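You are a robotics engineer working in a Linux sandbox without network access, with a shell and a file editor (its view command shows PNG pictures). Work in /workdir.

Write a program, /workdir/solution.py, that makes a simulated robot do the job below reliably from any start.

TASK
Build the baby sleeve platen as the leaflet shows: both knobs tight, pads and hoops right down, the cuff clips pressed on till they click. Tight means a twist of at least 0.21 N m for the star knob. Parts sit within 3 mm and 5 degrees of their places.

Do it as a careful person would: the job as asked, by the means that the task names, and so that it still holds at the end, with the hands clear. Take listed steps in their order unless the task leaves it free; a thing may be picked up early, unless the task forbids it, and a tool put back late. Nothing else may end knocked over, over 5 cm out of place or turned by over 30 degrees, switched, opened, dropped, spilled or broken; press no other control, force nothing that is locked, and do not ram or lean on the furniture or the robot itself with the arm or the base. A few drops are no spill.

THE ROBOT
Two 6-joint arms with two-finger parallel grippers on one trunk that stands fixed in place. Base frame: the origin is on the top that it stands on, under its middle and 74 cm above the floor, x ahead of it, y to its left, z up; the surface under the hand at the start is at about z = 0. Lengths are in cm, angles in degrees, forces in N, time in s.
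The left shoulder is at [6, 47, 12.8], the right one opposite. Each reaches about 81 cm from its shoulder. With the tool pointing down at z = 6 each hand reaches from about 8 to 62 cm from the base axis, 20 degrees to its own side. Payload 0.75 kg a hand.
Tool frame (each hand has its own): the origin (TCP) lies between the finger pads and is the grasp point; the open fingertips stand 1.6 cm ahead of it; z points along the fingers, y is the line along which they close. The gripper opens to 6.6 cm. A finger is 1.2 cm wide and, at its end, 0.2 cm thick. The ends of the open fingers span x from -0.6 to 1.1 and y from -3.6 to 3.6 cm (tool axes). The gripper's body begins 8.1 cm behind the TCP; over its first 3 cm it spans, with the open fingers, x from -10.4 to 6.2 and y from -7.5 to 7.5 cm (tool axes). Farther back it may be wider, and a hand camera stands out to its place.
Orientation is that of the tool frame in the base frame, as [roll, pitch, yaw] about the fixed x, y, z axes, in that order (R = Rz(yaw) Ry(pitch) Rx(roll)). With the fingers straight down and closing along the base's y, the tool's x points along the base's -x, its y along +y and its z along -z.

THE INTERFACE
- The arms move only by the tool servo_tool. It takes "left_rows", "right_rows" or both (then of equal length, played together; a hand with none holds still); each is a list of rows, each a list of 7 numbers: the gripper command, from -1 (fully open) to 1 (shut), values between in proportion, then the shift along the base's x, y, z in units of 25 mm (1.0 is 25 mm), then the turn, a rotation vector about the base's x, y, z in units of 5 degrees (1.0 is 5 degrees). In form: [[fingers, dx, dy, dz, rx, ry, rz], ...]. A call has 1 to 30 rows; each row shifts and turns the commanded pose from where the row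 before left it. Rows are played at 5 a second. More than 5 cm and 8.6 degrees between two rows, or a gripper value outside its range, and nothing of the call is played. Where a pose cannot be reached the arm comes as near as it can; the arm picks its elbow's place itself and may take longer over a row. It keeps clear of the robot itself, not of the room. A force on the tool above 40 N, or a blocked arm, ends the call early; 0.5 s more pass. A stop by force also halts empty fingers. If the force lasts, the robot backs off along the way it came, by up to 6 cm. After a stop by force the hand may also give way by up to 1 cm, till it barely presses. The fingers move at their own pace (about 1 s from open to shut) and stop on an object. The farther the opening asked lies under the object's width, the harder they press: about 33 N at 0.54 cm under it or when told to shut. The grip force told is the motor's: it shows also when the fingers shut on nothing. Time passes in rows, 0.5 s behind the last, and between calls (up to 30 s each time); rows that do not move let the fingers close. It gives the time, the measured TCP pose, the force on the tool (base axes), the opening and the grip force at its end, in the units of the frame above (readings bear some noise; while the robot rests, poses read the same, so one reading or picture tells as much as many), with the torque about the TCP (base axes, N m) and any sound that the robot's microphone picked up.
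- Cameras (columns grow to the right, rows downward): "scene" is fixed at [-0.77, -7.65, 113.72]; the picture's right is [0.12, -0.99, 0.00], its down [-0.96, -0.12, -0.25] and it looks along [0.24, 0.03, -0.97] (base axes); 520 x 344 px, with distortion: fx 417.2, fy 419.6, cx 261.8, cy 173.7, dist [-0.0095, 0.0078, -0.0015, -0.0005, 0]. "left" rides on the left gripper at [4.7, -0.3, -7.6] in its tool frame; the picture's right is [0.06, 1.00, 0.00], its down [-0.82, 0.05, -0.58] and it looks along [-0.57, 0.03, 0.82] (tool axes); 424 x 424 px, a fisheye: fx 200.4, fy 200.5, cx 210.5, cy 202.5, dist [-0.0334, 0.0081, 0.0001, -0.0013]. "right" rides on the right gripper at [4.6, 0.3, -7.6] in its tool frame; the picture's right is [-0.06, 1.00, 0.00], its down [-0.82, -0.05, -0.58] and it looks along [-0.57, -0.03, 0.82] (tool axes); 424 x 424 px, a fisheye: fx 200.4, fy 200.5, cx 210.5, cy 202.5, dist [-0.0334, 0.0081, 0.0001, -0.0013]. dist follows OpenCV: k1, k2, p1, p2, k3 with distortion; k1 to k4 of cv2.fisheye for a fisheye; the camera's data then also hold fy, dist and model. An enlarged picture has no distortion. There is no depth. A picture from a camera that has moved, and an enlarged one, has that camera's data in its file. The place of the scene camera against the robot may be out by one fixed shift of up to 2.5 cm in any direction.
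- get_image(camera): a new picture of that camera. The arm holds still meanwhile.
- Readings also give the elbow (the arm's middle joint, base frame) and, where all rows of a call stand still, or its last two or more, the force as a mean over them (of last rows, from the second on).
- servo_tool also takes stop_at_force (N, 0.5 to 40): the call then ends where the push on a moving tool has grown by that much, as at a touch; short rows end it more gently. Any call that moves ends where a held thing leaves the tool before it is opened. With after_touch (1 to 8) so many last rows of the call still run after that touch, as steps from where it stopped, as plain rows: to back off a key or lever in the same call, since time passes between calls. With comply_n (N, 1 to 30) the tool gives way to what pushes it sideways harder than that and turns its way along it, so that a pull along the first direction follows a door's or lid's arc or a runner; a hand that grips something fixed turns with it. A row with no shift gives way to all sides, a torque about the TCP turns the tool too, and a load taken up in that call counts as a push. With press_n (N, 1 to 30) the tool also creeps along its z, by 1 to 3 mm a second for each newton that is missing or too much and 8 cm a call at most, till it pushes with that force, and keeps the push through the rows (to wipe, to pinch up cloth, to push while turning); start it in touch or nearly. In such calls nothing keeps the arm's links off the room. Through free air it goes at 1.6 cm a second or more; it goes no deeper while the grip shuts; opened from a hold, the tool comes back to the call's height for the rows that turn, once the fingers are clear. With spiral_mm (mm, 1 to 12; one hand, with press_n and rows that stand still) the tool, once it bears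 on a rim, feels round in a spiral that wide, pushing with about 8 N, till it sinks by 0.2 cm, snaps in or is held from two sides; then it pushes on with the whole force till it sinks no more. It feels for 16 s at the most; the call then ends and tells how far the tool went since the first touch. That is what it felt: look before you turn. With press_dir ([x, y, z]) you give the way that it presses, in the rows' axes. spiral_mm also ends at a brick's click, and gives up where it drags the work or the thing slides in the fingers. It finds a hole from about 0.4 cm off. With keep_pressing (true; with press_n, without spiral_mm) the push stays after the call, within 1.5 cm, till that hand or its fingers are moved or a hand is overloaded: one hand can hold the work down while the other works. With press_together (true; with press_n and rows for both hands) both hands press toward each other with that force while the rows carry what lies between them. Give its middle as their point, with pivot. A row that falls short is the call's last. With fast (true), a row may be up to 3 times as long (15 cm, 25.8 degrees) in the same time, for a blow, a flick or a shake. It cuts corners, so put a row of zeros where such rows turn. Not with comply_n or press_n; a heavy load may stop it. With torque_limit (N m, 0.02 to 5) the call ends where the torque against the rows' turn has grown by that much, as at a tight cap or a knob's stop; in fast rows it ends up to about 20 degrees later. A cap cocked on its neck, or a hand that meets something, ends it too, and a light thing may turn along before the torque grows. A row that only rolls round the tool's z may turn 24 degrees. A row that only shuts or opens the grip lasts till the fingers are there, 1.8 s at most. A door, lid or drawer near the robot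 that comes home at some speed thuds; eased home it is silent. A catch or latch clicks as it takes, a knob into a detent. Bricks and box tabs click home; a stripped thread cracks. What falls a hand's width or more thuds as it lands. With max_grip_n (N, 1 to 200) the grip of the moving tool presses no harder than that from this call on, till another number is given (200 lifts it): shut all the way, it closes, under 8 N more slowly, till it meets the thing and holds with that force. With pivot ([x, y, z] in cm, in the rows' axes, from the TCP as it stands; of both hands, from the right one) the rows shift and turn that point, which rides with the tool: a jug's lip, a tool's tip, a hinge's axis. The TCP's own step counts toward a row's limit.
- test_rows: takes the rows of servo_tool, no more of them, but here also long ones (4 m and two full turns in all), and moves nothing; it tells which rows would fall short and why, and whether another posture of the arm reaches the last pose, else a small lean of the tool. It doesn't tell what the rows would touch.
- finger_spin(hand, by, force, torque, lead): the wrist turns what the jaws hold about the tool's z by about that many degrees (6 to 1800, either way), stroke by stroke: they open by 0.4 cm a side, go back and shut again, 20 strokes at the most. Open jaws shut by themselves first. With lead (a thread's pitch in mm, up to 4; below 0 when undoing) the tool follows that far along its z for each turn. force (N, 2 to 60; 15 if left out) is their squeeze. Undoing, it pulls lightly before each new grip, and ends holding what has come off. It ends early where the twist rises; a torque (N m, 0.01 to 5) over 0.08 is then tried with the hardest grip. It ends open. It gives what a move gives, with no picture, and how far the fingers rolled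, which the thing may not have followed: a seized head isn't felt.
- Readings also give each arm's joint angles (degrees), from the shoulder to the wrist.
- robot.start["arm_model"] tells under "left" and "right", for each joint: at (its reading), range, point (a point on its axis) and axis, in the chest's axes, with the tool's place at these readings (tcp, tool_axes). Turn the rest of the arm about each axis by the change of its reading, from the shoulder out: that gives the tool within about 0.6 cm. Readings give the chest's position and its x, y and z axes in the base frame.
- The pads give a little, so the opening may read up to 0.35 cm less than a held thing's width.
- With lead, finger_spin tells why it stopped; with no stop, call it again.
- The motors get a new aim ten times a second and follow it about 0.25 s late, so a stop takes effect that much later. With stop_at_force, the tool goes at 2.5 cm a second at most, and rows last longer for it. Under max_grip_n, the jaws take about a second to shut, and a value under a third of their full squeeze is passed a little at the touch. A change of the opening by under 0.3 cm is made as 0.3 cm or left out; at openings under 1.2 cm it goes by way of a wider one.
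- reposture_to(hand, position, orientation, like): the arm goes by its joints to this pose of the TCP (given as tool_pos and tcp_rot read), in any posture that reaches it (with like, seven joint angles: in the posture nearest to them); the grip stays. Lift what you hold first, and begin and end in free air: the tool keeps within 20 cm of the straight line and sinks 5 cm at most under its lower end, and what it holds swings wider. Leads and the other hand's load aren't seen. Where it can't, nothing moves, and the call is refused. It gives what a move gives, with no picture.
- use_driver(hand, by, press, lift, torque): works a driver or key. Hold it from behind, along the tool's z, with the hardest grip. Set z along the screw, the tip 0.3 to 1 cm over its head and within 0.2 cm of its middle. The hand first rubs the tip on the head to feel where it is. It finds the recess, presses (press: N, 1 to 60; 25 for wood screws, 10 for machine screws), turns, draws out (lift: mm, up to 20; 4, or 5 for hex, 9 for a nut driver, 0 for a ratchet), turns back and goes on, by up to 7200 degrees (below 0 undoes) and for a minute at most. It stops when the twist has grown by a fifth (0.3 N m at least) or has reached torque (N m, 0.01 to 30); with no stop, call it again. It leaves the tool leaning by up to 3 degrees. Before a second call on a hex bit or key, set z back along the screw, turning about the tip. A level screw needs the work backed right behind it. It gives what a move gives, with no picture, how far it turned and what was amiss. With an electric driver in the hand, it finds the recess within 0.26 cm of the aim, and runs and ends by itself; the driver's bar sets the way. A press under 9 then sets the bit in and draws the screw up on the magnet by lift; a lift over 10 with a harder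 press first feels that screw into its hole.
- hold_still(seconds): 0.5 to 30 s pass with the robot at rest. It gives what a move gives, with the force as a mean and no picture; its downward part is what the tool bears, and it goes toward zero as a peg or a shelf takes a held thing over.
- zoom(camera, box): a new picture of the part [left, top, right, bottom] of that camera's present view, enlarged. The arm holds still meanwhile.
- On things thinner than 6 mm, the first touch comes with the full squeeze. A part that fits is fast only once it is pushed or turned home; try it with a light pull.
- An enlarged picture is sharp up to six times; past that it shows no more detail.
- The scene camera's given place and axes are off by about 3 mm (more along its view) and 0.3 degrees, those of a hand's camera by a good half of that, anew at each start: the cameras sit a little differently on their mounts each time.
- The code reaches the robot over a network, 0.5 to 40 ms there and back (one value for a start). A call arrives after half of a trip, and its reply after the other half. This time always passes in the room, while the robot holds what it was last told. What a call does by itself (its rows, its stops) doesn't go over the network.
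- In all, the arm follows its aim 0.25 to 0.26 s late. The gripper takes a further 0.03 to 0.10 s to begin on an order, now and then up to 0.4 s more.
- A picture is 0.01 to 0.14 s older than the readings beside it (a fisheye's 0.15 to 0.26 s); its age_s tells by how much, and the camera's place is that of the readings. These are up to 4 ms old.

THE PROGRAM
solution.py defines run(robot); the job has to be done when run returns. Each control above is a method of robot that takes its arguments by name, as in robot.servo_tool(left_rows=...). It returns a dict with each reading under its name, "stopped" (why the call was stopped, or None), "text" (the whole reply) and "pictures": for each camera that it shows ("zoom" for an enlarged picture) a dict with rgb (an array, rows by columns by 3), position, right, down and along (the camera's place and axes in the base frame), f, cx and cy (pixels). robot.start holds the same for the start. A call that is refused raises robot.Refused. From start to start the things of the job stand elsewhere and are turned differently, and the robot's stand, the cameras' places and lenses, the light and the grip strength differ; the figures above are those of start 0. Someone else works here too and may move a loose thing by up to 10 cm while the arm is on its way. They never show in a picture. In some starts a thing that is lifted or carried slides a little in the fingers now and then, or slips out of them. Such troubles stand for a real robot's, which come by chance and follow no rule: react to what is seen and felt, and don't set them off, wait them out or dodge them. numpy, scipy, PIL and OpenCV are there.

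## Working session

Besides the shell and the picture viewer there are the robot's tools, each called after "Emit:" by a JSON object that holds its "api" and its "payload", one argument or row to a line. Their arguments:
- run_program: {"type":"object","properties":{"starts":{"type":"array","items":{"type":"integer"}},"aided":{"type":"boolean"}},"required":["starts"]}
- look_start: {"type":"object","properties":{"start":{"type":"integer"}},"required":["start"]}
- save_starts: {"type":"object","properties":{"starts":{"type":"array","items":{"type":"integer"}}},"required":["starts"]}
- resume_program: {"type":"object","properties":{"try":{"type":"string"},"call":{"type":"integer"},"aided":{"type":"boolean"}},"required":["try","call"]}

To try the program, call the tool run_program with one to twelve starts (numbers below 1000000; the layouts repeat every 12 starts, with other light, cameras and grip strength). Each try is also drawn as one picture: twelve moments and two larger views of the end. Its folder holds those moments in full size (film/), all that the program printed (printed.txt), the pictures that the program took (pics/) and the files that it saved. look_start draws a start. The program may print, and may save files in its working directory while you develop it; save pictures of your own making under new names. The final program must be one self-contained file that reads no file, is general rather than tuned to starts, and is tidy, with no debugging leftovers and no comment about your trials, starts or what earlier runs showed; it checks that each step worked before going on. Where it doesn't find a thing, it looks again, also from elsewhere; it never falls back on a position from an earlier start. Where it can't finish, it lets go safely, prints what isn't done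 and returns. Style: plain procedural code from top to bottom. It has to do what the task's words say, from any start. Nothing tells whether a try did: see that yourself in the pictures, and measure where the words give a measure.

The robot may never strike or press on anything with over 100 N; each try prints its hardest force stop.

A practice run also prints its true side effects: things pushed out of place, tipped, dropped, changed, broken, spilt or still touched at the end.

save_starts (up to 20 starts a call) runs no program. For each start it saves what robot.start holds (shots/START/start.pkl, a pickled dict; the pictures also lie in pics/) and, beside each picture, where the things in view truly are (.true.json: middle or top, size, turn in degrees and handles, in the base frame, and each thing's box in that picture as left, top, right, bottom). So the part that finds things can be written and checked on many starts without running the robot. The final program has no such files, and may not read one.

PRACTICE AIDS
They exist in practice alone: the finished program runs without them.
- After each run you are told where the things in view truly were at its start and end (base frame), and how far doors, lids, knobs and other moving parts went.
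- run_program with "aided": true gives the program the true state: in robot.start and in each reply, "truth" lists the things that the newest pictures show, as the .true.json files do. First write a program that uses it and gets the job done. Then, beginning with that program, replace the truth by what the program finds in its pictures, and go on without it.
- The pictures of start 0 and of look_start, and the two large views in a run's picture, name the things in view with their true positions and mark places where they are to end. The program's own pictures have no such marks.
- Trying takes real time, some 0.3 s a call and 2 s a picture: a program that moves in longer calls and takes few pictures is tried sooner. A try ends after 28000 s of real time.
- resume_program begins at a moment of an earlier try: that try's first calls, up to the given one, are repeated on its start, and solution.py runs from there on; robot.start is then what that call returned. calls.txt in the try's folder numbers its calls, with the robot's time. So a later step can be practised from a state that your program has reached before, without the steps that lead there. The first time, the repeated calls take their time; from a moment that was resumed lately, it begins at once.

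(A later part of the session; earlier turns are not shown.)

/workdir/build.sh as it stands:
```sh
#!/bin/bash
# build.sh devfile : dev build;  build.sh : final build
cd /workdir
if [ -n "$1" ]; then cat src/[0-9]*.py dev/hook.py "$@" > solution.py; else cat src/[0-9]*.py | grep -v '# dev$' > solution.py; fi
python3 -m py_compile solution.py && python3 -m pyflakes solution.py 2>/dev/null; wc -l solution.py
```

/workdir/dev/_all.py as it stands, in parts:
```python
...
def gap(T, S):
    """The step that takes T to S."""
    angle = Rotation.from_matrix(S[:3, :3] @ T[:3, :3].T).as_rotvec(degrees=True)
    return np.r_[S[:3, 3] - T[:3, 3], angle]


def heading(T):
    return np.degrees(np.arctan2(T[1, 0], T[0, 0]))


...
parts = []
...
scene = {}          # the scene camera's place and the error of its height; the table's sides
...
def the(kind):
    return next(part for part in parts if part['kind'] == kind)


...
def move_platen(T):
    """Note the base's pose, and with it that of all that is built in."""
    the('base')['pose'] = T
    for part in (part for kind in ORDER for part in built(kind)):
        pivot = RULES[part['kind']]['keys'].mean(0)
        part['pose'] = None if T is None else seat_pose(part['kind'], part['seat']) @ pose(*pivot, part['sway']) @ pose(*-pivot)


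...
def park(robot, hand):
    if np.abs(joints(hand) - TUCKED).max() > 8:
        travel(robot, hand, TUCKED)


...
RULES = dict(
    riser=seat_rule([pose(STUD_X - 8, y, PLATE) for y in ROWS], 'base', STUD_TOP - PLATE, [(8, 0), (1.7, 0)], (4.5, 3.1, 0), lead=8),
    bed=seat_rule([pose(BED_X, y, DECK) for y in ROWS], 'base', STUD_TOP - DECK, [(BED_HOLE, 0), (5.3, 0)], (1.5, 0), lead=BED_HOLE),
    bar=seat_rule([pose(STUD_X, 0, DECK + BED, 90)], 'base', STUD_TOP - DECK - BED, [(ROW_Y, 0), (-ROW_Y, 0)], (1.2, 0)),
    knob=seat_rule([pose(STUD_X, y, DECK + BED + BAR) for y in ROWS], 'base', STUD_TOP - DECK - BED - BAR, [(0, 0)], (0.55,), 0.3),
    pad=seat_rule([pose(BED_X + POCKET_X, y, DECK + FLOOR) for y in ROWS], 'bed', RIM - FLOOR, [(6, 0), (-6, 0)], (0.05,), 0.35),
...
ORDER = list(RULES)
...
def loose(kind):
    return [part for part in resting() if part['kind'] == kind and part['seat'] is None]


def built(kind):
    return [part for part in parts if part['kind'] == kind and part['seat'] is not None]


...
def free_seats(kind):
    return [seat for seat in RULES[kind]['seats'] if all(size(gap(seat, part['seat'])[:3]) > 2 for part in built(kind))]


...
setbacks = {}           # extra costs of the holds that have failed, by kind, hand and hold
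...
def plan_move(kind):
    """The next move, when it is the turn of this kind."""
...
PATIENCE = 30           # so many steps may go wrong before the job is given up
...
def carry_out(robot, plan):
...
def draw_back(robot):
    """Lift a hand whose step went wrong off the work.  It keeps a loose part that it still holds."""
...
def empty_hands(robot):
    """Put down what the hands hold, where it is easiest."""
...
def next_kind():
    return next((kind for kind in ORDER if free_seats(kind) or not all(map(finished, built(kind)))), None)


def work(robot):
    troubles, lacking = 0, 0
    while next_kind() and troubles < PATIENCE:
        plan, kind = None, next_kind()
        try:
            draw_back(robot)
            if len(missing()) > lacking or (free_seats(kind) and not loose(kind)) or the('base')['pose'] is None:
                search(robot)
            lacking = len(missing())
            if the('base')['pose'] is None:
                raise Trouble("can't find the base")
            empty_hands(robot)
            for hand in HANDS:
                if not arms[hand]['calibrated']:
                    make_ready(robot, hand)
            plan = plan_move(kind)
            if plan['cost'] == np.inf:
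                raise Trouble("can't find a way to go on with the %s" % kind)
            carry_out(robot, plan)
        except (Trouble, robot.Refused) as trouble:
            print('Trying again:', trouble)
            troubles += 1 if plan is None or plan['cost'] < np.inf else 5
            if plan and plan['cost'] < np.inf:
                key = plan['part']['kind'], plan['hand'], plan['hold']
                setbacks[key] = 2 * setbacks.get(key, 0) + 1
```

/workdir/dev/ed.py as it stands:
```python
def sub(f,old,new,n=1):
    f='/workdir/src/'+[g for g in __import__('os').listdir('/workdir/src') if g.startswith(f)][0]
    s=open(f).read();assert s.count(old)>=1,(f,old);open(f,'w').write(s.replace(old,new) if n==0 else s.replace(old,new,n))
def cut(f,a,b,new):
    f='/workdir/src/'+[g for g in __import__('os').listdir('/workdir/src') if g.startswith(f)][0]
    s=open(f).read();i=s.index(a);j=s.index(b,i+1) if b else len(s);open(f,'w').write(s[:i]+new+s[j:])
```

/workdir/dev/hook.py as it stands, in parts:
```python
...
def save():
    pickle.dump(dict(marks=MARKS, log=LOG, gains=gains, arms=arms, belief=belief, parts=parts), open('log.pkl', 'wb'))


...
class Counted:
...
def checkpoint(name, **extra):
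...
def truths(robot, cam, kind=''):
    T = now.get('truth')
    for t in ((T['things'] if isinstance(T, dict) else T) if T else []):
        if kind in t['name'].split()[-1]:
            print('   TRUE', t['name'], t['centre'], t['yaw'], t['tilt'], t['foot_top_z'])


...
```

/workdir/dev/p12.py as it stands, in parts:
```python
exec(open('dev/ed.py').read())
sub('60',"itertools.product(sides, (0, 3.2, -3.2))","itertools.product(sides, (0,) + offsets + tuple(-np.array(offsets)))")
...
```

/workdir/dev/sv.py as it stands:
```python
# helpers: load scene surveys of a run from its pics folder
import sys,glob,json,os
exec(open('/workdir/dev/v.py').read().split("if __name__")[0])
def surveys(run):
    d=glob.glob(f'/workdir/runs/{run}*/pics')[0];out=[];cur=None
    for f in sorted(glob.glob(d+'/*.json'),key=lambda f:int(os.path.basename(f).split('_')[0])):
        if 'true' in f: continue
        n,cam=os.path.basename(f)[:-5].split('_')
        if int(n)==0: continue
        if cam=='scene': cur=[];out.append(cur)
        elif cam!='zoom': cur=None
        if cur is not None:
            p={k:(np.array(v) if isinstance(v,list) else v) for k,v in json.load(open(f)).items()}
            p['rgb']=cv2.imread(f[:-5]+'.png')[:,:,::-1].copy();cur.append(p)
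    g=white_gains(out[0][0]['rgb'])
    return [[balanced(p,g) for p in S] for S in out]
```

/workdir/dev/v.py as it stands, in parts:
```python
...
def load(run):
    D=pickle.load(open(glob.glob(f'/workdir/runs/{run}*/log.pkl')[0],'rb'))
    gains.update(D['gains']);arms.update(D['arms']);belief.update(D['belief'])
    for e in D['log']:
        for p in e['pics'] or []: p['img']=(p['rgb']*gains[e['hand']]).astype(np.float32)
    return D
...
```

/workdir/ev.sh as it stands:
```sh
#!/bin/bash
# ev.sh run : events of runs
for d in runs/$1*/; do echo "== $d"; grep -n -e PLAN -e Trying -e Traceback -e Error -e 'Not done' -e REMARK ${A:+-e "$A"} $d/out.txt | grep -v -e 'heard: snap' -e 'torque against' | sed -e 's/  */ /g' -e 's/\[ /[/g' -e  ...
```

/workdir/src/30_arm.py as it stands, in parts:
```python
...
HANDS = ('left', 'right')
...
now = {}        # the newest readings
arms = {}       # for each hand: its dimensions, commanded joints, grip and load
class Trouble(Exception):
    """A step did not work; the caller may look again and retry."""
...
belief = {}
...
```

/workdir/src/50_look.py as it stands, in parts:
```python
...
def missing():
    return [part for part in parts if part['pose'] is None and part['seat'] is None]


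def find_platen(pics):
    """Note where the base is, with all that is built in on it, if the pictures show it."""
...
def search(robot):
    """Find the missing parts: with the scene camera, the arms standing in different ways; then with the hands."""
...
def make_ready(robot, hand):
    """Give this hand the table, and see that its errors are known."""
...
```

```bash
cd /workdir && cat > dev/p13.py <<'EOF'
exec(open('/workdir/dev/sv.py').read())
import time
S=surveys('039_start12');print(len(S))
D=pickle.load(open(glob.glob('/workdir/runs/039_start12/log.pkl')[0],'rb'))
M=pickle.loads(D['marks'][24][2]);arms.update(M['arms']);belief.update(M['belief']);parts[:]=M['parts'];scene.update(M['scene']);now.update(M['now'])
B=the('base')['pose'];print(B[:3,3],heading(B))
for pics in S[-3:]:
    for p in pics: p['position']=p['position']-[0,0,scene['lift']]
    move_platen(None);t=time.time();find_platen(pics);print(the('base')['pose'] is not None and gap(B,the('base')['pose']),time.time()-t)
cv2.imwrite('m.png',cv2.resize(S[-1][0]['rgb'][:,:,::-1],None,fx=2,fy=2))
EOF
python3 dev/p13.py
```

```text
14
[22.59 -4.45  0.  ] 69.74089207280417
  find platen [(array([-11.7,  26.5,  -0. ]), -107, 0.06, 18), (array([-12. ,  27.1,   0. ]), 71, 0.0, 0), (array([23.1, -2. , -0. ]), 72, 0.78, 2661), (array([21. , -8.4,  0.1]), -105, 0.32, 1028)]
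[0.55 2.47 0.   0.   0.   2.23] 3.126101016998291
  find platen [(array([-11.1,  26.8,  -0. ]), -104, 0.03, 13), (array([-12. ,  27.1,   0. ]), 71, 0.0, 0), (array([23.1, -2. , -0. ]), 72, 0.77, 2647), (array([21. , -8.4,  0.2]), -106, 0.32, 1051)]
[0.55 2.47 0.   0.   0.   2.23] 2.9200472831726074
  find platen [(array([-11.1,  26.7,  -0. ]), -104, 0.04, 18), (array([-12. ,  27.1,   0. ]), 71, 0.0, 0), (array([23.1, -2. , -0. ]), 72, 0.78, 2665), (array([21. , -8.4,  0.2]), -106, 0.33, 1065)]
[0.55 2.47 0.   0.   0.   2.23] 2.8993306159973145
```

```bash
cd /workdir && cat > /tmp/e.py <<'EOF'
exec(open('dev/ed.py').read())
cut('80','def work(robot):',None,'''def take_stock(robot, lacking):
    """Look for parts if more than lacking are missing, or one that is needed now; then empty the hands."""
    kind = next_kind()
    if len(missing()) > lacking or (free_seats(kind) and not loose(kind)) or the('base')['pose'] is None:
        search(robot)
    if the('base')['pose'] is None:
        raise Trouble("can't find the base")
    for hand in HANDS:
        if not arms[hand]['calibrated']:
            make_ready(robot, hand)
    empty_hands(robot)


def work(robot):
    """Take step after step.  After one that went wrong, look again and plan anew."""
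    troubles, lacking, displaced = 0, 0, False
    while next_kind() and troubles < PATIENCE:
        plan, kind = None, next_kind()
        try:
            checkpoint(kind)  # dev
            draw_back(robot)
            if displaced:
                displaced = False
                for hand in HANDS:
                    park(robot, hand)
                move_platen(None)
            take_stock(robot, lacking)
            lacking = len(missing())
            plan = plan_move(kind)
            if plan['cost'] == np.inf:
                raise Trouble("can't find a way to go on with the %s" % kind)
            carry_out(robot, plan)
        except (Trouble, robot.Refused) as trouble:
            print('Trying again:', trouble)
            truths(robot, '', plan['part']['kind'] if plan and 'part' in plan else '')  # dev
            displaced = isinstance(trouble, Displaced)
            troubles += 1 if plan is None or plan['cost'] < np.inf else 5
            if plan and plan['cost'] < np.inf:
                key = plan['part']['kind'], plan['hand'], plan['hold']
                setbacks[key] = 2 * setbacks.get(key, 0) + 1


def stand_clear(robot):
    """Put down what is still held, and draw both arms in."""
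    for step in (draw_back, empty_hands, draw_back, *[functools.partial(park, hand=hand) for hand in HANDS]):
        try:
            step(robot)
        except (Trouble, robot.Refused) as trouble:
            print('While clearing the hands:', trouble)


def run(robot):
    set_up(robot)
    work(robot)
    stand_clear(robot)
    for kind in ORDER:
        left = len(RULES[kind]['seats']) - sum(part['home'] for part in built(kind))
        if left:
            print('Not done: %d of the %ss, not built in or not seen to be home' % (left, kind))
''')
EOF
python3 /tmp/e.py
cat > dev/e14.py <<'EOF'
job = run


def run(robot):
    import sys
    global set_up
    robot = Counted(robot)
    out, sys.stdout = sys.stdout, open('out.txt', 'w', buffering=1)
    if 'STATE' in globals():
        set_up = restore
    try:
        job(robot)
    except Stop:
        pass
    finally:
        save()
        sys.stdout = out
        print('next', next_kind(), [(p['kind'], p['tries']) for p in parts if p['kind'] in RULES and not (p['home'] and p['tries'] == 1)])
EOF
echo "PATIENCE = 10" > dev/opt.py; ./build.sh dev/opt.py dev/e14.py
```

```text
2411 solution.py
```

Emit:
{"api": "run_program", "payload": {
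  "starts": [24,18,19,23],
  "aided": true
}}

```text
start 24: the program ran to its end; ended at 2330 s after 1575 calls; force stops 0; side effects: none; picture: runs/040_start24/film.png
truly, at the start (base frame, cm): platen base middle [20.5, -1.9, 3.2], turned 94.0 degrees; bed riser middle [28.1, 26.2, 1.5], turned -87.0 degrees; sleeve bed middle [18.5, 25.5, 0.8], turned -81.0 degrees; bed pad middle [44.2, 3.2, 0.5], turned -171.0 degrees; small hoop middle [44.4, 30.7, 0.7], turned 171.0 degrees; bed riser middle [1.6, -26.8, 1.5], turned -70.0 degrees; sleeve bed middle [23.1, -33.6, 0.8], turned -85.0 degrees; bed pad middle [34.9, -15.5, 0.5], turned -100.0 degrees; small hoop middle [38.7, -35.5, 0.7], turned 175.0 degrees; bridge bar middle [42.7, -18.2, 0.5], turned -180.0 degrees; cuff clip middle [34.6, 42.1, 0.8], turned -172.0 degrees; star knob middle [46.5, 46.5, 1.2], turned -146.0 degrees; cuff clip middle [38.8, -48.4, 0.8], turned -112.0 degrees; star knob middle [44.9, -48.5, 1.2], turned -3.0 degrees; folded teal shirt middle [36.2, 89.7, 6.5], turned -90.0 degrees
truly, at the end (base frame, cm): platen base middle [27.4, -2.5, 3.2], turned 84.0 degrees; bed riser middle [31.9, -2.8, 2.5], turned 84.0 degrees; sleeve bed middle [31.4, -6.4, 4.8], turned 83.0 degrees; bed pad middle [22.2, -9.7, 5.7], turned 84.0 degrees; small hoop middle [22.2, -9.7, 5.1], turned 84.0 degrees; bed riser middle [23.0, -1.7, 2.5], turned 84.0 degrees; sleeve bed middle [22.7, -5.3, 4.8], turned 84.0 degrees; bed pad middle [30.9, -10.7, 5.7], turned 84.0 degrees; small hoop middle [30.9, -10.7, 5.1], turned -97.0 degrees; bridge bar middle [28.4, 5.7, 4.9], turned 84.0 degrees; cuff clip middle [23.5, 2.5, 5.8], turned 84.0 degrees; star knob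 middle [23.8, 6.1, 6.6], turned -72.0 degrees; cuff clip middle [32.3, 1.5, 5.8], turned -97.0 degrees; star knob middle [32.8, 5.2, 6.6], turned 83.0 degrees
next None []

start 18: the program ran to its end; ended at 2517 s after 1792 calls; force stops 0; side effects: none; picture: runs/040_start18/film.png
truly, at the start (base frame, cm): platen base middle [21.4, -6.2, 3.2], turned 2.0 degrees; bed riser middle [22.7, 9.1, 1.5], turned -152.0 degrees; sleeve bed middle [10.6, 29.5, 0.8], turned 156.0 degrees; bed pad middle [39.4, 7.9, 0.5], turned -84.0 degrees; small hoop middle [45.7, 25.1, 0.7], turned 170.0 degrees; bed riser middle [29.8, -26.8, 1.5], turned -90.0 degrees; sleeve bed middle [12.2, -29.9, 0.8], turned 175.0 degrees; bed pad middle [45.4, -17.4, 0.5], turned 7.0 degrees; small hoop middle [39.2, -32.5, 0.7], turned 68.0 degrees; bridge bar middle [41.5, -8.9, 0.5], turned -117.0 degrees; cuff clip middle [32.2, 43.6, 0.8], turned 17.0 degrees; star knob middle [32.6, 32.1, 1.2], turned -65.0 degrees; cuff clip middle [28.2, -40.5, 0.8], turned -71.0 degrees; star knob middle [35.4, -45.5, 1.2], turned 59.0 degrees; leaflet middle [64.5, -11.9, 13.3], turned -88.0 degrees
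truly, at the end (base frame, cm): platen base middle [27.6, -16.8, 3.2], turned 9.0 degrees; bed riser middle [27.1, -12.3, 2.5], turned 8.0 degrees; sleeve bed middle [23.6, -12.9, 4.8], turned 9.0 degrees; bed pad middle [19.3, -13.6, 5.7], turned 9.0 degrees; small hoop middle [19.2, -13.6, 5.1], turned -171.0 degrees; bed riser middle [28.4, -21.3, 2.5], turned 9.0 degrees; sleeve bed middle [24.9, -21.8, 4.8], turned 9.0 degrees; bed pad middle [20.6, -22.4, 5.7], turned 9.0 degrees; small hoop middle [20.5, -22.5, 5.1], turned 9.0 degrees; bridge bar middle [35.7, -15.5, 4.9], turned -171.0 degrees; cuff clip middle [31.4, -11.7, 5.8], turned 9.0 degrees; star knob middle [35.0, -11.1, 6.5], turned -155.0 degrees; cuff clip middle [32.7, -20.6, 5.8], turned -171.0 degrees; star knob middle [36.4, -20.0, 6.5], turned -6.0 degrees
next None [('knob', 2)]

start 19: the program ran to its end; ended at 2592 s after 1784 calls; force stops 0; side effects: none; picture: runs/040_start19/film.png
truly, at the start (base frame, cm): platen base middle [19.6, 2.0, 3.2], turned 122.0 degrees; bed riser middle [7.0, 26.5, 1.5], turned 112.0 degrees; sleeve bed middle [22.9, 31.8, 0.8], turned -93.0 degrees; bed pad middle [42.9, 14.0, 0.5], turned -87.0 degrees; small hoop middle [38.7, 33.7, 0.7], turned -146.0 degrees; bed riser middle [44.5, -25.6, 1.5], turned -83.0 degrees; sleeve bed middle [13.5, -27.3, 0.8], turned -51.0 degrees; bed pad middle [36.1, -5.4, 0.5], turned -90.0 degrees; small hoop middle [33.3, -23.3, 0.7], turned -91.0 degrees; bridge bar middle [44.6, -7.4, 0.5], turned -22.0 degrees; cuff clip middle [47.2, 51.3, 0.8], turned -61.0 degrees; star knob middle [34.4, 49.3, 1.2], turned -142.0 degrees; cuff clip middle [27.8, -41.4, 0.8], turned 177.0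 degrees; star knob middle [46.1, -41.4, 1.2], turned 158.0 degrees; leaflet middle [60.7, 1.9, 13.3], turned -90.0 degrees
truly, at the end (base frame, cm): platen base middle [26.4, 5.5, 3.2], turned 111.0 degrees; bed riser middle [30.6, 7.3, 2.5], turned 111.0 degrees; sleeve bed middle [32.0, 4.0, 4.8], turned 112.0 degrees; bed pad middle [25.1, -3.4, 5.7], turned 111.0 degrees; small hoop middle [33.6, -0.1, 5.1], turned -68.0 degrees; bed riser middle [22.2, 4.2, 2.5], turned 111.0 degrees; sleeve bed middle [23.5, 0.7, 4.8], turned 111.0 degrees; bed pad middle [33.5, -0.1, 5.7], turned -69.0 degrees; small hoop middle [25.0, -3.4, 5.1], turned -69.0 degrees; bridge bar middle [23.5, 13.1, 4.9], turned -69.0 degrees; cuff clip middle [29.0, 11.3, 5.8], turned -68.0 degrees; star knob middle [27.7, 14.8, 6.5], turned -120.0 degrees; cuff clip middle [20.6, 8.1, 5.8], turned -68.0 degrees; star knob middle [19.3, 11.5, 6.5], turned -121.0 degrees
next None []

start 23: the program ran to its end; ended at 1546 s after 1159 calls; force stops 0; side effects: none; picture: runs/040_start23/film.png
truly, at the start (base frame, cm): platen base middle [17.3, 3.1, 3.2], turned 108.0 degrees; bed riser middle [29.7, 29.1, 1.5], turned -84.0 degrees; sleeve bed middle [20.4, 31.9, 0.8], turned -99.0 degrees; bed pad middle [32.0, 2.2, 0.5], turned -86.0 degrees; small hoop middle [42.5, 29.8, 0.7], turned -145.0 degrees; bed riser middle [45.4, -15.2, 1.5], turned -76.0 degrees; sleeve bed middle [50.3, -41.1, 0.8], turned -97.0 degrees; bed pad middle [38.0, -6.8, 0.5], turned -90.0 degrees; small hoop middle [31.0, -24.7, 0.7], turned -88.0 degrees; bridge bar middle [46.7, 4.8, 0.5], turned -141.0 degrees; cuff clip middle [42.8, 46.8, 0.8], turned -92.0 degrees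; star knob middle [31.5, 42.9, 1.2], turned 140.0 degrees; cuff clip middle [14.1, -36.0, 0.8], turned 34.0 degrees; star knob middle [37.5, -49.8, 1.2], turned 32.0 degrees; leaflet middle [65.7, 4.9, 13.3], turned -89.0 degrees
truly, at the end (base frame, cm): platen base middle [24.2, 11.9, 3.2], turned 109.0 degrees; bed riser middle [28.4, 13.5, 2.5], turned 108.0 degrees; sleeve bed middle [29.5, 10.1, 4.8], turned 108.0 degrees; bed pad middle [26.8, -47.3, 0.5], turned -90.0 degrees; small hoop middle [42.5, 29.8, 0.7], turned -145.0 degrees; bed riser middle [19.9, 10.8, 2.5], turned 109.0 degrees; sleeve bed middle [21.2, 7.4, 4.8], turned 110.0 degrees; bed pad middle [14.6, -26.3, 0.5], turned 180.0 degrees; small hoop middle [31.0, -24.7, 0.7], turned -88.0 degrees; bridge bar middle [21.7, 19.7, 4.9], turned 108.0 degrees; cuff clip middle [42.8, 46.8, 0.8], turned -92.0 degrees; star knob middle [17.3, 18.3, 6.6], turned 128.0 degrees; cuff clip middle [14.1, -36.0, 0.8], turned 34.0 degrees; star knob middle [24.4, 26.9, 1.2], turned 97.0 degrees
next knob [('hoop', 0), ('hoop', 0), ('pad', 0), ('pad', 0), ('knob', 1), ('clip', 0), ('clip', 0)]
```

```bash
cd /workdir; W=110 ./ev.sh 040
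```

```text
== runs/040_start18/
114:riser R 0 >[27. -48. 0.] 12.7 t 81.2; 162:bar R 0 >[48. -48. 0.] 16.1 t 122.8; 206:pad R 0 >[48. -36. 0.] 14.8 t 166.5; 254:base R rake [28.6 -16.5 0. ] 9.7 t 225.5; 305:bed R 2 >[48. -9. 0.] 15.3 t 283.0; 359:riser R 0 t320.3; 497:riser R 14 t486.4; 507:Trying again: the riser lies the other way round; 
512:riser R 0 t496.5; 514: REMARK R [75. 56. 16. -2. 107. -61.] [-0.7 -5.2 8. 2.7 -6.2 -79.3] right : row 12 (row 12: the arm is str; 
522:Trying again: out of reach; 
527:riser R 7 t506.0; 635:bed R 0 t631.8; 736:bed L 8 >[24. 0. 0.] 15.5 t 716.3; 785:bed R 0 t762.1; 918:bar R 0 t902.1; 1015:knob R 0 t1002.1; 1116: REMARK R [43. 16. 97. -1. 69. 16.] [-0.5 -1.3 2. 1.1 -3.1 -136.5] stopped in row 28 (right hand): the to; 
1148:knob L 0 >[27. 0. 0.] 15.4 t 1302.5; 1197:knob R 0 t1341.5; 1299: REMARK R [52. 26. 82. -1. 74. 27.] [-0.4 -2. 2.3 1.2 -3. -146.3] stopped in row 30 (right hand): the tor; 
1330:knob R ('fasten', 0) [0. 0. 0.] 1.9 t 1619.5; 1360: REMARK R [51. 24. 85. 1. 71. -107.] [-0. -0. 0. 0.1 -0.1 -5.2] stopped in row 3 (right hand): the torque; 
1391:pad R 0 t1668.0; 1484:pad R 10 t1753.8; 1572:pad R 0 t1832.3; 1663:hoop R 0 t1931.0; 1756:hoop L 7 >[27. 0. 0.] 15.6 t 2015.7; 1802:hoop R 0 t2061.2; 1896:clip R 11 >[27. -48. 0.] 13.7 t 2153.4; 1933:Trying again: the clip is not where it was; 
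1944:clip R 23 >[27. -48. 0.] 13.7 t 2185.2; 1994:clip R 0 t2228.6; 2089:clip L 23 >[27. 0. 0.] 16.4 t 2349.8; 2142:clip R 3 t2394.2; 
== runs/040_start19/
113:pad R 0 >[24. -24. 0.] 14.6 t 79.9; 135:Trying again: the pad is not where it was; 
140:pad L 0 >[15. 30. 0.] 14.2 t 109.0; 187:base L rake [26.7 7.4 0. ] 10.0 t 155.8; 219: REMARK L [-59. 23. 96. 1. 62. -97.] [-3.7 -0.2 0.7 -0.8 0.2 -2.5] stopped in row 8 (left hand): the held ; 
220:Trying again: the base won't slide; 
230:base R rake [26.8 6.6 0. ] 10.3 t 199.4; 276:riser L rake [10.9 29.1 0. ] 9.1 t 258.2; 316:bed R rake [18.1 -23.3 0. ] 4.2 t 295.3; 360:riser R 2 t333.5; 471:riser L 4 t480.6; 579:bed L 0 t610.4; 678:bed R 0 t712.4; 779:bar R 24 >[45. 0. 0.] 24.3 t 845.7; 831:bar L 1 t890.5; 861: REMARK L [-50. 48. 43. -6. 76. 7.] [0. 1.1 9.8 -0.3 -12.3 0.9] stopped in row 6 (left hand): the held thi; 
862:Trying again: stopped in row 6 (L hand): the held thing left the tool; the commanded pose is now the measu; 
872:bar L 1 t922.5; 969:knob L 0 t1040.2; 1077: REMARK L [-56. 11. 105. -1. 63. -113.] [0.1 0.5 -0.2 0.4 -0.1 -7.1] stopped in row 3 (left hand): the to; 
1109:knob R 16 >[45. 3. 0.] 27.5 t 1348.0; 1159:knob L 17 >[27. 39. 0.] 14.6 t 1393.3; 1207:knob L 0 t1431.9; 1307: REMARK L [-70. 10. 106. 1. 64. 163.] [0.7 -0.5 1.1 -1.4 -1.3 -285.4] stopped in row 29 (left hand): the ; 
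1315: REMARK L [-69. 9. 108. -1. 62. -116.] [-0.4 -0.5 0.2 -0.2 0.3 -2.2] stopped in row 3 (left hand): the to; 
1347:pad L 0 t1737.0; 1444:pad L 7 t1820.7; 1537:hoop R 0 t1897.8; 1626:hoop L 0 t1987.8; 1718:clip L 11 >[27. 36. 0.] 14.8 t 2069.6; 1743:Trying again: the clip is not where it was; 
1754:clip L 23 >[27. 36. 0.] 14.8 t 2102.8; 1800:clip L 0 t2142.0; 1947:clip R 13 >[26. -41.4 0.8] 28.0 t 2373.9; 1994:clip R 23 >[27. -45. 0.] 17.4 t 2411.4; 2040:clip R 2 t2447.1; 
== runs/040_start23/
114:riser L 0 >[33. 39. 0.] 13.5 t 81.2; 160:bed L 0 >[15. 33. 0.] 12.4 t 127.4; 205:pad R 0 >[27. -45. 0.] 15.2 t 176.5; 252:pad R 14 >[15. -24. 0.] 15.8 t 226.4; 299:base L rake [24.8 13.6 0. ] 9.8 t 278.4; 351:riser L 7 t339.4; 463:riser R 16 t480.8; 571:bed L 7 t592.1; 672:bed R 2 t721.9; 770:bar L 1 t817.7; 865:knob L 0 t925.3; 974: REMARK L [-66. -2. 122. -1. 62. -76.] [-0.6 -0.4 -0. 1. 0.2 -47.7] stopped in row 11 (left hand): the tor; 
1005:knob R 9 >[42. 12. 0.] 19.2 t 1186.5; 1055:knob L 0 t1228.2; 1121:Trying again: can't make out the knob on its stud; 
1125:knob L ('fasten', 0) [0. 0. 0.] 1.2 t 1335.7; 1135:Trying again: the knob is not where it was; 
1144:knob L ('fasten', 1) [0. 0. 0.] 1.2 t 1353.6; 1155:Trying again: the knob is not where it was; 
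1164:knob L ('fasten', 2) [0. 0. 0.] 1.2 t 1375.4; 1174:Trying again: the knob is not where it was; 
1183:knob L ('fasten', 4) [0. 0. 0.] 1.2 t 1397.7; 1194:Trying again: the knob is not where it was; 
1203:knob L ('fasten', 0) [0. 0. 0.] 2.2 t 1424.5; 1214:Trying again: the knob is not where it was; 
1223:knob L ('fasten', 1) [0. 0. 0.] 2.2 t 1446.8; 1234:Trying again: the knob is not where it was; 
1243:knob L ('fasten', 2) [0. 0. 0.] 2.2 t 1468.9; 1253:Trying again: the knob is not where it was; 
1262:knob L ('fasten', 4) [0. 0. 0.] 2.2 t 1491.4; 1273:Trying again: the knob is not where it was; 
1282:knob L ('fasten', 3) [0. 0. 0.] 2.7 t 1517.8; 1293:Trying again: the knob is not where it was; 
1297:Not done: 1 of the knobs, not built in or not seen to be home; 1298:Not done: 2 of the pads, not built in or not seen to be home; 1299:Not done: 2 of the hoops, not built in or not seen to be home; 1300:Not done: 2 of the clips, not built in or not seen to be home; 
== runs/040_start24/
114:pad R 0 >[33. -48. 0.] 14.1 t 79.5; 144: REMARK R [46. 16. 92. 2. 71. 151.] [0. 5.9 7.2 -0. -13.2 -0.1] stopped in row 7 (right hand): the held th; 
145:Trying again: stopped in row 7 (R hand): the held thing L the tool; the commanded pose is now the measured; 
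156:pad R 7 >[33. -48. 0.] 14.2 t 121.2; 202:base R rake [28.3 -2.3 0. ] 10.3 t 168.5; 248:riser R rake [6.8 -24. 0. ] 8.8 t 225.9; 293:riser L 7 t267.8; 404:riser R 9 t427.5; 514:bed R 7 t540.9; 612:bed L 9 t628.9; 633:Trying again: the bed is not where it was; 
644:bed L 1 t652.3; 745:bar R 8 t807.4; 845:knob L 0 t919.7; 949: REMARK L [-68. 23. 87. 2. 70. 121.] [0.7 -1.2 2.6 -1.4 -3.2 -244.9] stopped in row 21 (left hand): the to; 
979:knob R 9 >[48. 12. 0.] 21.9 t 1201.8; 1028:knob L 0 t1252.3; 1131: REMARK L [-59. 33. 71. 2. 78. 135.] [1. -2.6 3.4 -1.6 -4.4 -254.3] stopped in row 23 (left hand): the to; 
1162:pad R 7 t1521.5; 1252:pad L 8 t1595.9; 1343:hoop R 7 t1728.0; 1434:hoop L 9 t1821.9; 1526:clip R 23 >[27. -48. 0.] 15.3 t 1944.7; 1573:clip R 0 t1986.9; 1696:clip L 29 >[27.6 37. 0.8] 25.3 t 2171.1; 1744:clip L 23 >[27. 36. 0.] 14.4 t 2211.5; 1790:clip L 0 t2246.5; 
```

```bash
cd /workdir && sed -n 1055,1135p runs/040_start23/out.txt | cut -c1-180 | grep -v surprise
```

```text
PLAN knob left 0 True [ 8.2 -4.5  5.4] 3.3 t 1228.2
  travel right [  0. -20. 100.   0. 100.   0.] ways 1 room 2.8 2.0
  travel left [-45.  36.  59.  -0.  87. 108.] ways 1 room 6.8 2.5
  orient platen [ 0.07  0.15  0.3   0.83  0.86 -0.84] 0.67 297 sd [0.07 0.06 0.06 0.21 0.3  0.24] [np.float64(0.3), np.float64(-0.3)]
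    [rec 282 t=1240 cpu=96]
  orient loose [-0.01 -0.15  0.24 -0.33 -0.73  0.2 ] 0.82 128 sd [0.03 0.02 0.12 0.6  0.73 0.16] []
    [rec 283 t=1240 cpu=96]
  measure knob [ 0.08  0.03  0.11 -0.41  0.19 -0.31] 0.73 126
    [rec 284 t=1240 cpu=96]
    steered [ 0.04 -0.1   0.15] [-0.3 -0.2 -0.2]
  orient platen [ 0.37  0.3   0.19  0.72 -0.12 -0.72] 0.74 301 sd [0.07 0.07 0.04 0.16 0.22 0.34] [np.float64(-0.1), np.float64(0.2)]
    [rec 285 t=1244 cpu=96]
  orient loose [-0.03 -0.17  0.02  0.12 -0.52  0.24] 0.78 81 sd [0.04 0.02 0.06 0.38 1.02 0.14] []
    [rec 286 t=1244 cpu=96]
  measure knob [ 0.   -0.02  0.02 -0.25  0.29  0.32] 0.78 134
    [rec 287 t=1244 cpu=96]
    steered [ 0.09  0.01 -0.14] [ 0.4 -0.4  0. ]
  orient platen [0.2  0.1  0.08 0.07 0.03 0.61] 0.81 243 sd [0.08 0.07 0.04 0.15 0.23 0.42] [np.float64(0.1), np.float64(0.0)]
    [rec 288 t=1248 cpu=97]
  orient loose [-0.04 -0.14  0.03  0.27 -0.71  0.11] 0.78 67 sd [0.04 0.04 0.04 1.   0.9  1.11] []
    [rec 289 t=1248 cpu=97]
  measure knob [-0.   -0.    0.01  0.13  0.   -0.07] 0.85 147
    [rec 290 t=1248 cpu=97]
  closed in [ 0.08  0.02 -0.09  0.08 -0.28  0.02]
  width 2.75 33.1
  load knob [-0.   -0.   -0.01  0.06 -0.79  0.16] 0.89 131 
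    [rec 291 t=1253 cpu=97]
  MARK 30 knob held call 882
  view (array([ 0.9, -2.8]), np.float64(0.05))
  travel left [-53.   4. 106.   0.  74.  21.] ways 1 room 3.7 2.5
  orient platen [-0.14 -0.02 -0.11  0.02  0.51  0.28] 0.8 567 sd [0.02 0.01 0.02 0.14 0.19 0.11] [np.float64(-0.1), np.float64(-0.0)]
    [rec 292 t=1257 cpu=97]
  orient loose [ 0.09 -0.08 -0.23  0.37 -0.43  0.19] 1.0 216 sd [0.09 0.04 0.17 0.99 0.79 0.16] []
    [rec 293 t=1257 cpu=98]
  load knob [-0.03  0.    0.04  0.   -0.15  0.08] 0.9 151 
    [rec 294 t=1257 cpu=98]
    [rec 295 t=1257 cpu=98]
  support 7 [ 0.03 -0.01  0.    0.15  0.25 -0.13] 0.81 857 [0.01 0.   0.01 0.1  0.12 0.06]
    [rec 296 t=1257 cpu=98]
  support 1 [-0.06  0.04 -0.01 -0.11 -0.04  0.35] 0.89 131 [0.01 0.01 0.04 0.12 0.2  0.1 ]
    steered [-0.05 -0.09 -0.01] [-0.2 -0.1  0.2]
  load knob [-0.02  0.    0.02 -0.05  0.03  0.17] 0.91 135 
    [rec 297 t=1261 cpu=98]
    [rec 298 t=1261 cpu=98]
  support 1 [-0.03  0.02 -0.03 -0.05  0.04 -0.04] 0.68 85 [0.02 0.01 0.04 0.16 0.22 0.11]
    steered [-0.03  0.06  0.07] [ 0.1 -0.  -0.1]
    entered [ 0.11 -0.05 -0.3 ] [-0.6, -0.4, 0.1]
    lower [ 0.04 -0.02  0.06 -0.17 -0.01  0.06] [1.4, -1.2, -0.8] None
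  load knob [-0.02 -0.    0.02 -0.09  0.12  0.35] 0.91 134 
    [rec 299 t=1318 cpu=98]
    [rec 300 t=1318 cpu=98]
  support 1 [-0.02  0.    0.01  0.   -0.06 -0.05] 0.6 66 [0.02 0.01 0.04 0.16 0.21 0.11]
  state [[-0.04, -0.05, 0.6]] [ 0.1  0.1 -0.2]
  MARK 31 knob on call 907
  stroke 168.0 [25.67 23.78  8.89] [0.1, 1.4, -0.9] [0.0, 0.0, 0.03] False
  measure knob [ -0.22  -0.12   0.    -0.59   0.37 -28.09] 0.16 29
    [rec 301 t=1332 cpu=98]
  knob [ -0.22  -0.12   0.    -0.59   0.37 -28.09] 0.16 [25.28 23.77  6.37]
Trying again: can't make out the knob on its stud
   TRUE star knob [17.3, 18.3, 6.6] 128.0 0 [5.4, 7.7]
   TRUE star knob [24.4, 26.9, 1.2] 97.0 180 [0.0, 2.3]
  MARK 32 knob call 913
PLAN knob left ('fasten', 0) None [0. 0. 0.] 1.2 t 1335.7
  travel left [-51.  -4. 108.  -0.  78.  24.] ways 1 room 4.6 2.5
  orient platen [-0.01 -0.03 -0.06  0.18  0.13 -0.51] 0.7 680 sd [0.02 0.02 0.02 0.12 0.21 0.13] [np.float64(-0.6), np.float64(1.2)]
    [rec 302 t=1343 cpu=98]
  orient loose [ 0.18 -0.09 -0.31  0.64 -0.45  0.32] 1.0 250 sd [0.1  0.05 0.26 0.67 0.79 0.19] []
    [rec 303 t=1343 cpu=98]
  measure knob [ 0.19  0.59 -0.   -0.73  0.11 -0.28] 0.19 33
    [rec 304 t=1343 cpu=98]
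Trying again: the knob is not where it was
```

```bash
cd /workdir && python3 dev/v.py 040_start23 s0.9 c4 298:1 300:01 301:01; sed -n 930,976p runs/040_start23/out.txt | cut -c1-180 | grep -v "surprise\|rec \|steered\|measure"; sed -n 900,914p runs/040_start23/calls.txt | cut -c1-200
```

```text
  width 2.72 32.7
  stroke 167.0 [17.37 20.66  8.52] [-0.2, -3.0, 0.5] [0.13, -0.11, 0.05] False
  knob [ 0.04  0.01 -0.04 -0.43 -0.08  1.11] 0.84 [17.45 20.68  5.76]
  width 2.78 33.3
  stroke 166.0 [17.42 20.65  8.18] [-1.5, 1.8, 3.0] [0.17, -0.03, 0.06] False
  knob [ 0.04 -0.05  0.13 -1.1  -0.15  1.82] 0.84 [17.44 20.71  5.66]
  width 2.78 33.2
  stroke 166.0 [17.41 20.67  8.02] [0.4, -0.5, 4.4] [0.11, -0.09, 0.07] False
  knob [ 0.06 -0.05  0.17 -1.1   0.02 -1.43] 0.87 [17.47 20.72  5.56]
  width 2.72 32.9
  stroke 167.0 [17.33 20.72  8.05] [-0.4, -1.1, 1.3] [0.14, -0.11, 0.1] False
  knob [ 0.06 -0.03  0.01 -1.14 -0.03  0.06] 0.87 [17.45 20.72  5.49]
  width 2.82 33.2
  stroke 167.0 [17.4  20.67  8.16] [1.1, -2.5, 0.4] [0.26, -0.14, 0.04] False
  knob [ 0.    0.05  0.02 -0.5  -0.06  0.29] 0.86 [17.45 20.72  5.43]
  width 2.72 33.0
  stroke 167.0 [17.4  20.69  7.61] [0.1, -2.5, 0.1] [0.0, 0.04, -0.01] False
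  knob [ 0.07  0.01  0.2  -0.95 -0.47 -0.9 ] 0.84 [17.48 20.76  5.32]
  width 2.78 33.1
  stroke 166.0 [17.47 20.61  7.92] [1.6, -4.1, -0.6] [0.2, -0.11, 0.07] False
  knob [ 0.03  0.02 -0.04 -0.62 -0.66  2.3 ] 0.87 [17.44 20.75  5.28]
  width 2.78 33.0
   REMARK left [-66.  -2. 122.  -1.  62. -76.] [ -0.6  -0.4  -0.    1.    0.2 -47.7] stopped in row 11 (left hand): the torque grew by the amount asked; the commanded pose is now t
  stroke -76.0 [17.47 20.69  7.94] [1.0, -1.2, -0.5] [0.09, 0.02, -0.31] True
  twists [0, -0.01, 0.27, 0.26, 0.27, 0.26, 0.27, 0.3, 0.34, 0.27, 0.34, 0.38, 0.36, 0.33, 0.32, 0.3, 0.34, 0.3, 0.34, 0.35, 0.38, 0.43]
900 1296.3 s servo_tool
901 1302.8 s servo_tool
902 1309.4 s servo_tool
903 1314.9 s servo_tool
904 1317.2 s servo_tool
905 1318.2 s hold_still
906 1318.2 s get_image
907 1318.2 s zoom
908 1324.8 s servo_tool
909 1325.9 s servo_tool
910 1330.6 s servo_tool
911 1331.7 s hold_still
912 1331.7 s get_image
913 1331.7 s zoom
914 1332.9 s servo_tool
```

View /workdir/m.png

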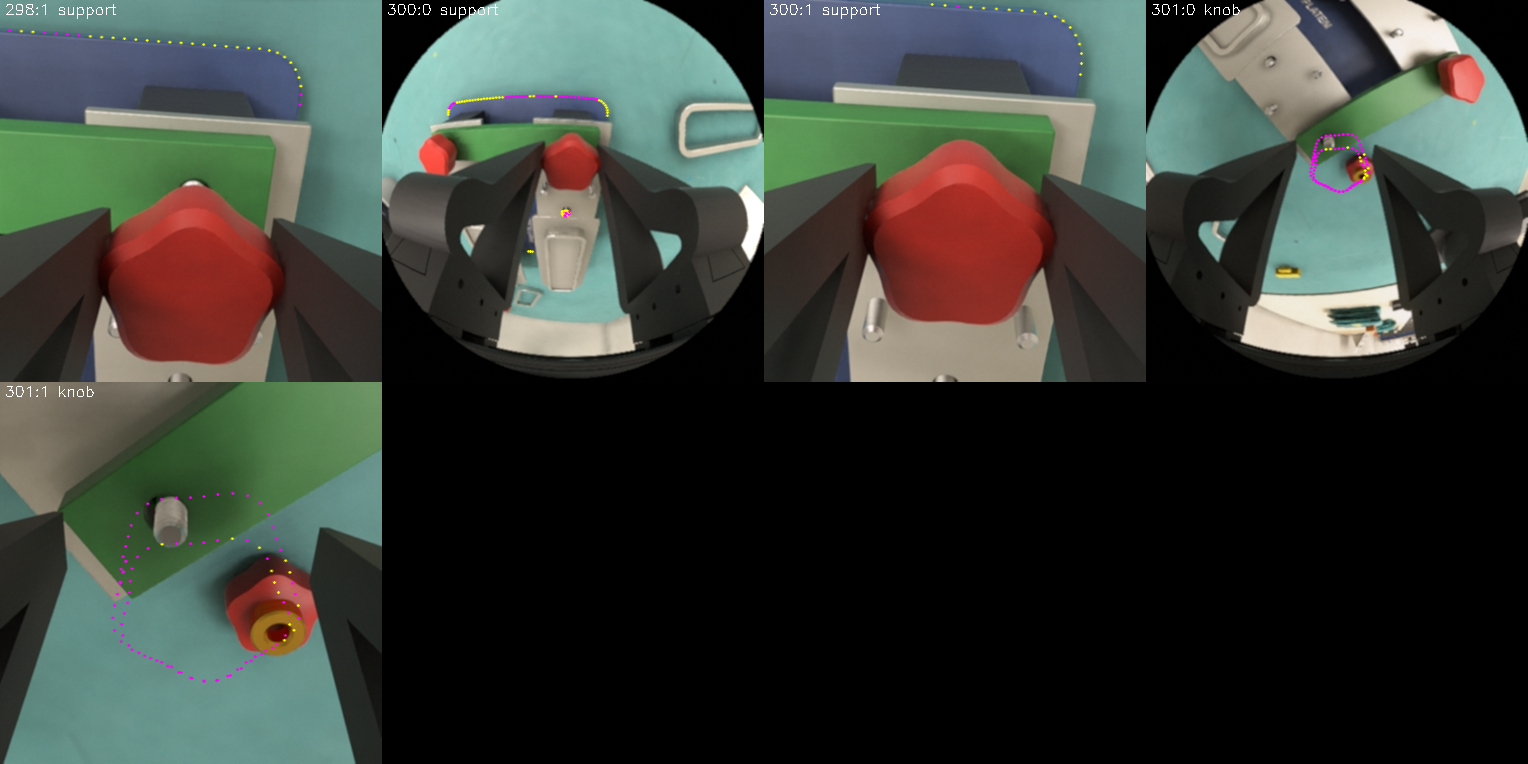

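```bash
cd /workdir && for f in runs/040_*/out.txt runs/039_*/out.txt; do echo $f; grep -B1 -A12 "MARK.*knob on" $f | grep "state\|stroke\|  knob" | cut -c1-100 | awk '/state/{printf "\n%s ", $0} /stroke/{printf "| s %s %s ", $2,$0~/True/?"T":""; match($0,/\[[^]]*\]/); s=substr($0,RSTART,RLENGTH); n=split(s,a," "); printf "%s ", a[n]} /  knob/{printf "k %s ", $NF}'; echo; done; grep -h twists runs/040_*/out.txt | cut -c1-200; grep -h -c stroke runs/040_*/out.txt
```

```text
runs/040_start18/out.txt

  state [[-0.03, 0.0, 0.59]] [-0.2  0.1 -0.1] | s 167.0  8.29] k 5.93] | s 166.0  8.46] k 5.88] 
  state [[-0.07, -0.02, 0.5]] [-0.1  0.4  1. ] | s 167.0  8.26] k 5.84] | s 166.0  8.46] k 5.78] 
runs/040_start19/out.txt

  state [[-0.07, 0.03, 0.49]] [-0.5  0.2  0.2] | s 169.0  ] k 5.91] | s 166.0  ] k 5.84] 
  state [[-0.05, 0.0, 0.51]] [-0.1  0.1  0.1] | s 167.0  8.46] k 5.88] | s 166.0  8.46] k 5.83] 
runs/040_start23/out.txt

  state [[-0.03, 0.03, 0.51]] [-0.1  0.2 -0.1] | s 168.0  8.57] k 5.84] | s 167.0  8.52] k 5.76] 
  state [[-0.04, -0.05, 0.6]] [ 0.1  0.1 -0.2] | s 168.0  8.89] k 6.37] 
runs/040_start24/out.txt

  state [[-0.03, 0.07, 0.51]] [-0.  -0.2  0.7] | s 168.0  8.42] k 5.84] | s 167.0  ] k 5.77] 
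  state [[-0.11, -0.07, 0.49]] [ 0.6 -0.2 -0.7] | s 168.0  8.51] k 5.87] | s 166.0  8.44] k 5.75] 
runs/039_start12/out.txt

  state [[-0.01, 0.06, 0.57]] [ 0.5 -0.1 -0.4] | s 168.0  8.75] k ] 
  state [[-0.05, 0.12, 0.77]] [0.9 0.5 0.3] | s 168.0  7.69] k 6.05] 
runs/039_start13/out.txt

  state [[-0.12, -0.03, 0.53]] [-0.4 -0.   0.2] | s 169.0  8.68] k 6.13] | s 166.0  ] k 6.06] | s 167.0  8.67] 
  state [[-0.08, -0.03, 0.52]] [-0.2  0.2  0.4] | s 169.0  8.65] k 5.98] | s 167.0  8.56] k 5.92] | s 167.0  8.56] 
runs/039_start16/out.txt

  state [[-0.01, -0.01, 0.52]] [-0.   0.1  0.2] | s 167.0  8.26] k 5.89] | s 167.0  8.58] k 5.81] | s 167.0  ] 
  state [[-0.02, 0.0, 0.64]] [ 0.2 -0.  -0.5] | s 167.0  8.32] k 5.85] | s 166.0  8.51] k 5.76] | s 167.0  8.05] 
  twists [0, -0.03, 0.22, 0.25, 0.28, 0.26, 0.3, 0.27, 0.28, 0.29, 0.32, 0.32, 0.26, 0.28, 0.26, 0.23, 0.31, 0.29, 0.31, 0.32, 0.33, 0.32, 0.33, 0.39, 0.31]
  twists [0, 0.07, 0.23, 0.28, 0.32, 0.38, 0.3, 0.29, 0.36, 0.34, 0.35, 0.32, 0.42, 0.35]
  twists [0, -0.05, 0.22, 0.36, 0.37, 0.35, 0.33, 0.36, 0.33, 0.33, 0.32, 0.35, 0.35, 0.41, 0.35, 0.41, 0.39]
  twists [0, -0.01, 0.21, 0.24, 0.28, 0.24, 0.27, 0.23, 0.25, 0.28, 0.25, 0.39, 0.31, 0.4, 0.34, 0.29, 0.3, 0.37, 0.33, 0.32, 0.28, 0.31, 0.26, 0.28, 0.23]
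  twists [0, 0.12, 0.25, 0.27, 0.28, 0.29, 0.31, 0.25, 0.3, 0.28, 0.28, 0.26, 0.26]
  twists [0, -0.02, 0.24, 0.23, 0.31, 0.33, 0.16, 0.31, 0.27, 0.22, 0.25, 0.17, 0.28, 0.27, 0.29, 0.24, 0.28, 0.28, 0.3, 0.26, 0.3, 0.24, 0.34, 0.28, 0.3]
  twists [0, -0.01, 0.27, 0.26, 0.27, 0.26, 0.27, 0.3, 0.34, 0.27, 0.34, 0.38, 0.36, 0.33, 0.32, 0.3, 0.34, 0.3, 0.34, 0.35, 0.38, 0.43]
  twists [0, 0.11, 0.33, 0.3, 0.36, 0.31, 0.33, 0.36, 0.4, 0.36, 0.45]
  twists [0, 0.03, 0.28, 0.23, 0.34, 0.31, 0.3, 0.35, 0.31, 0.35, 0.32, 0.31, 0.33, 0.35, 0.27, 0.33, 0.28, 0.3, 0.4, 0.41]
17
18
10
16
```

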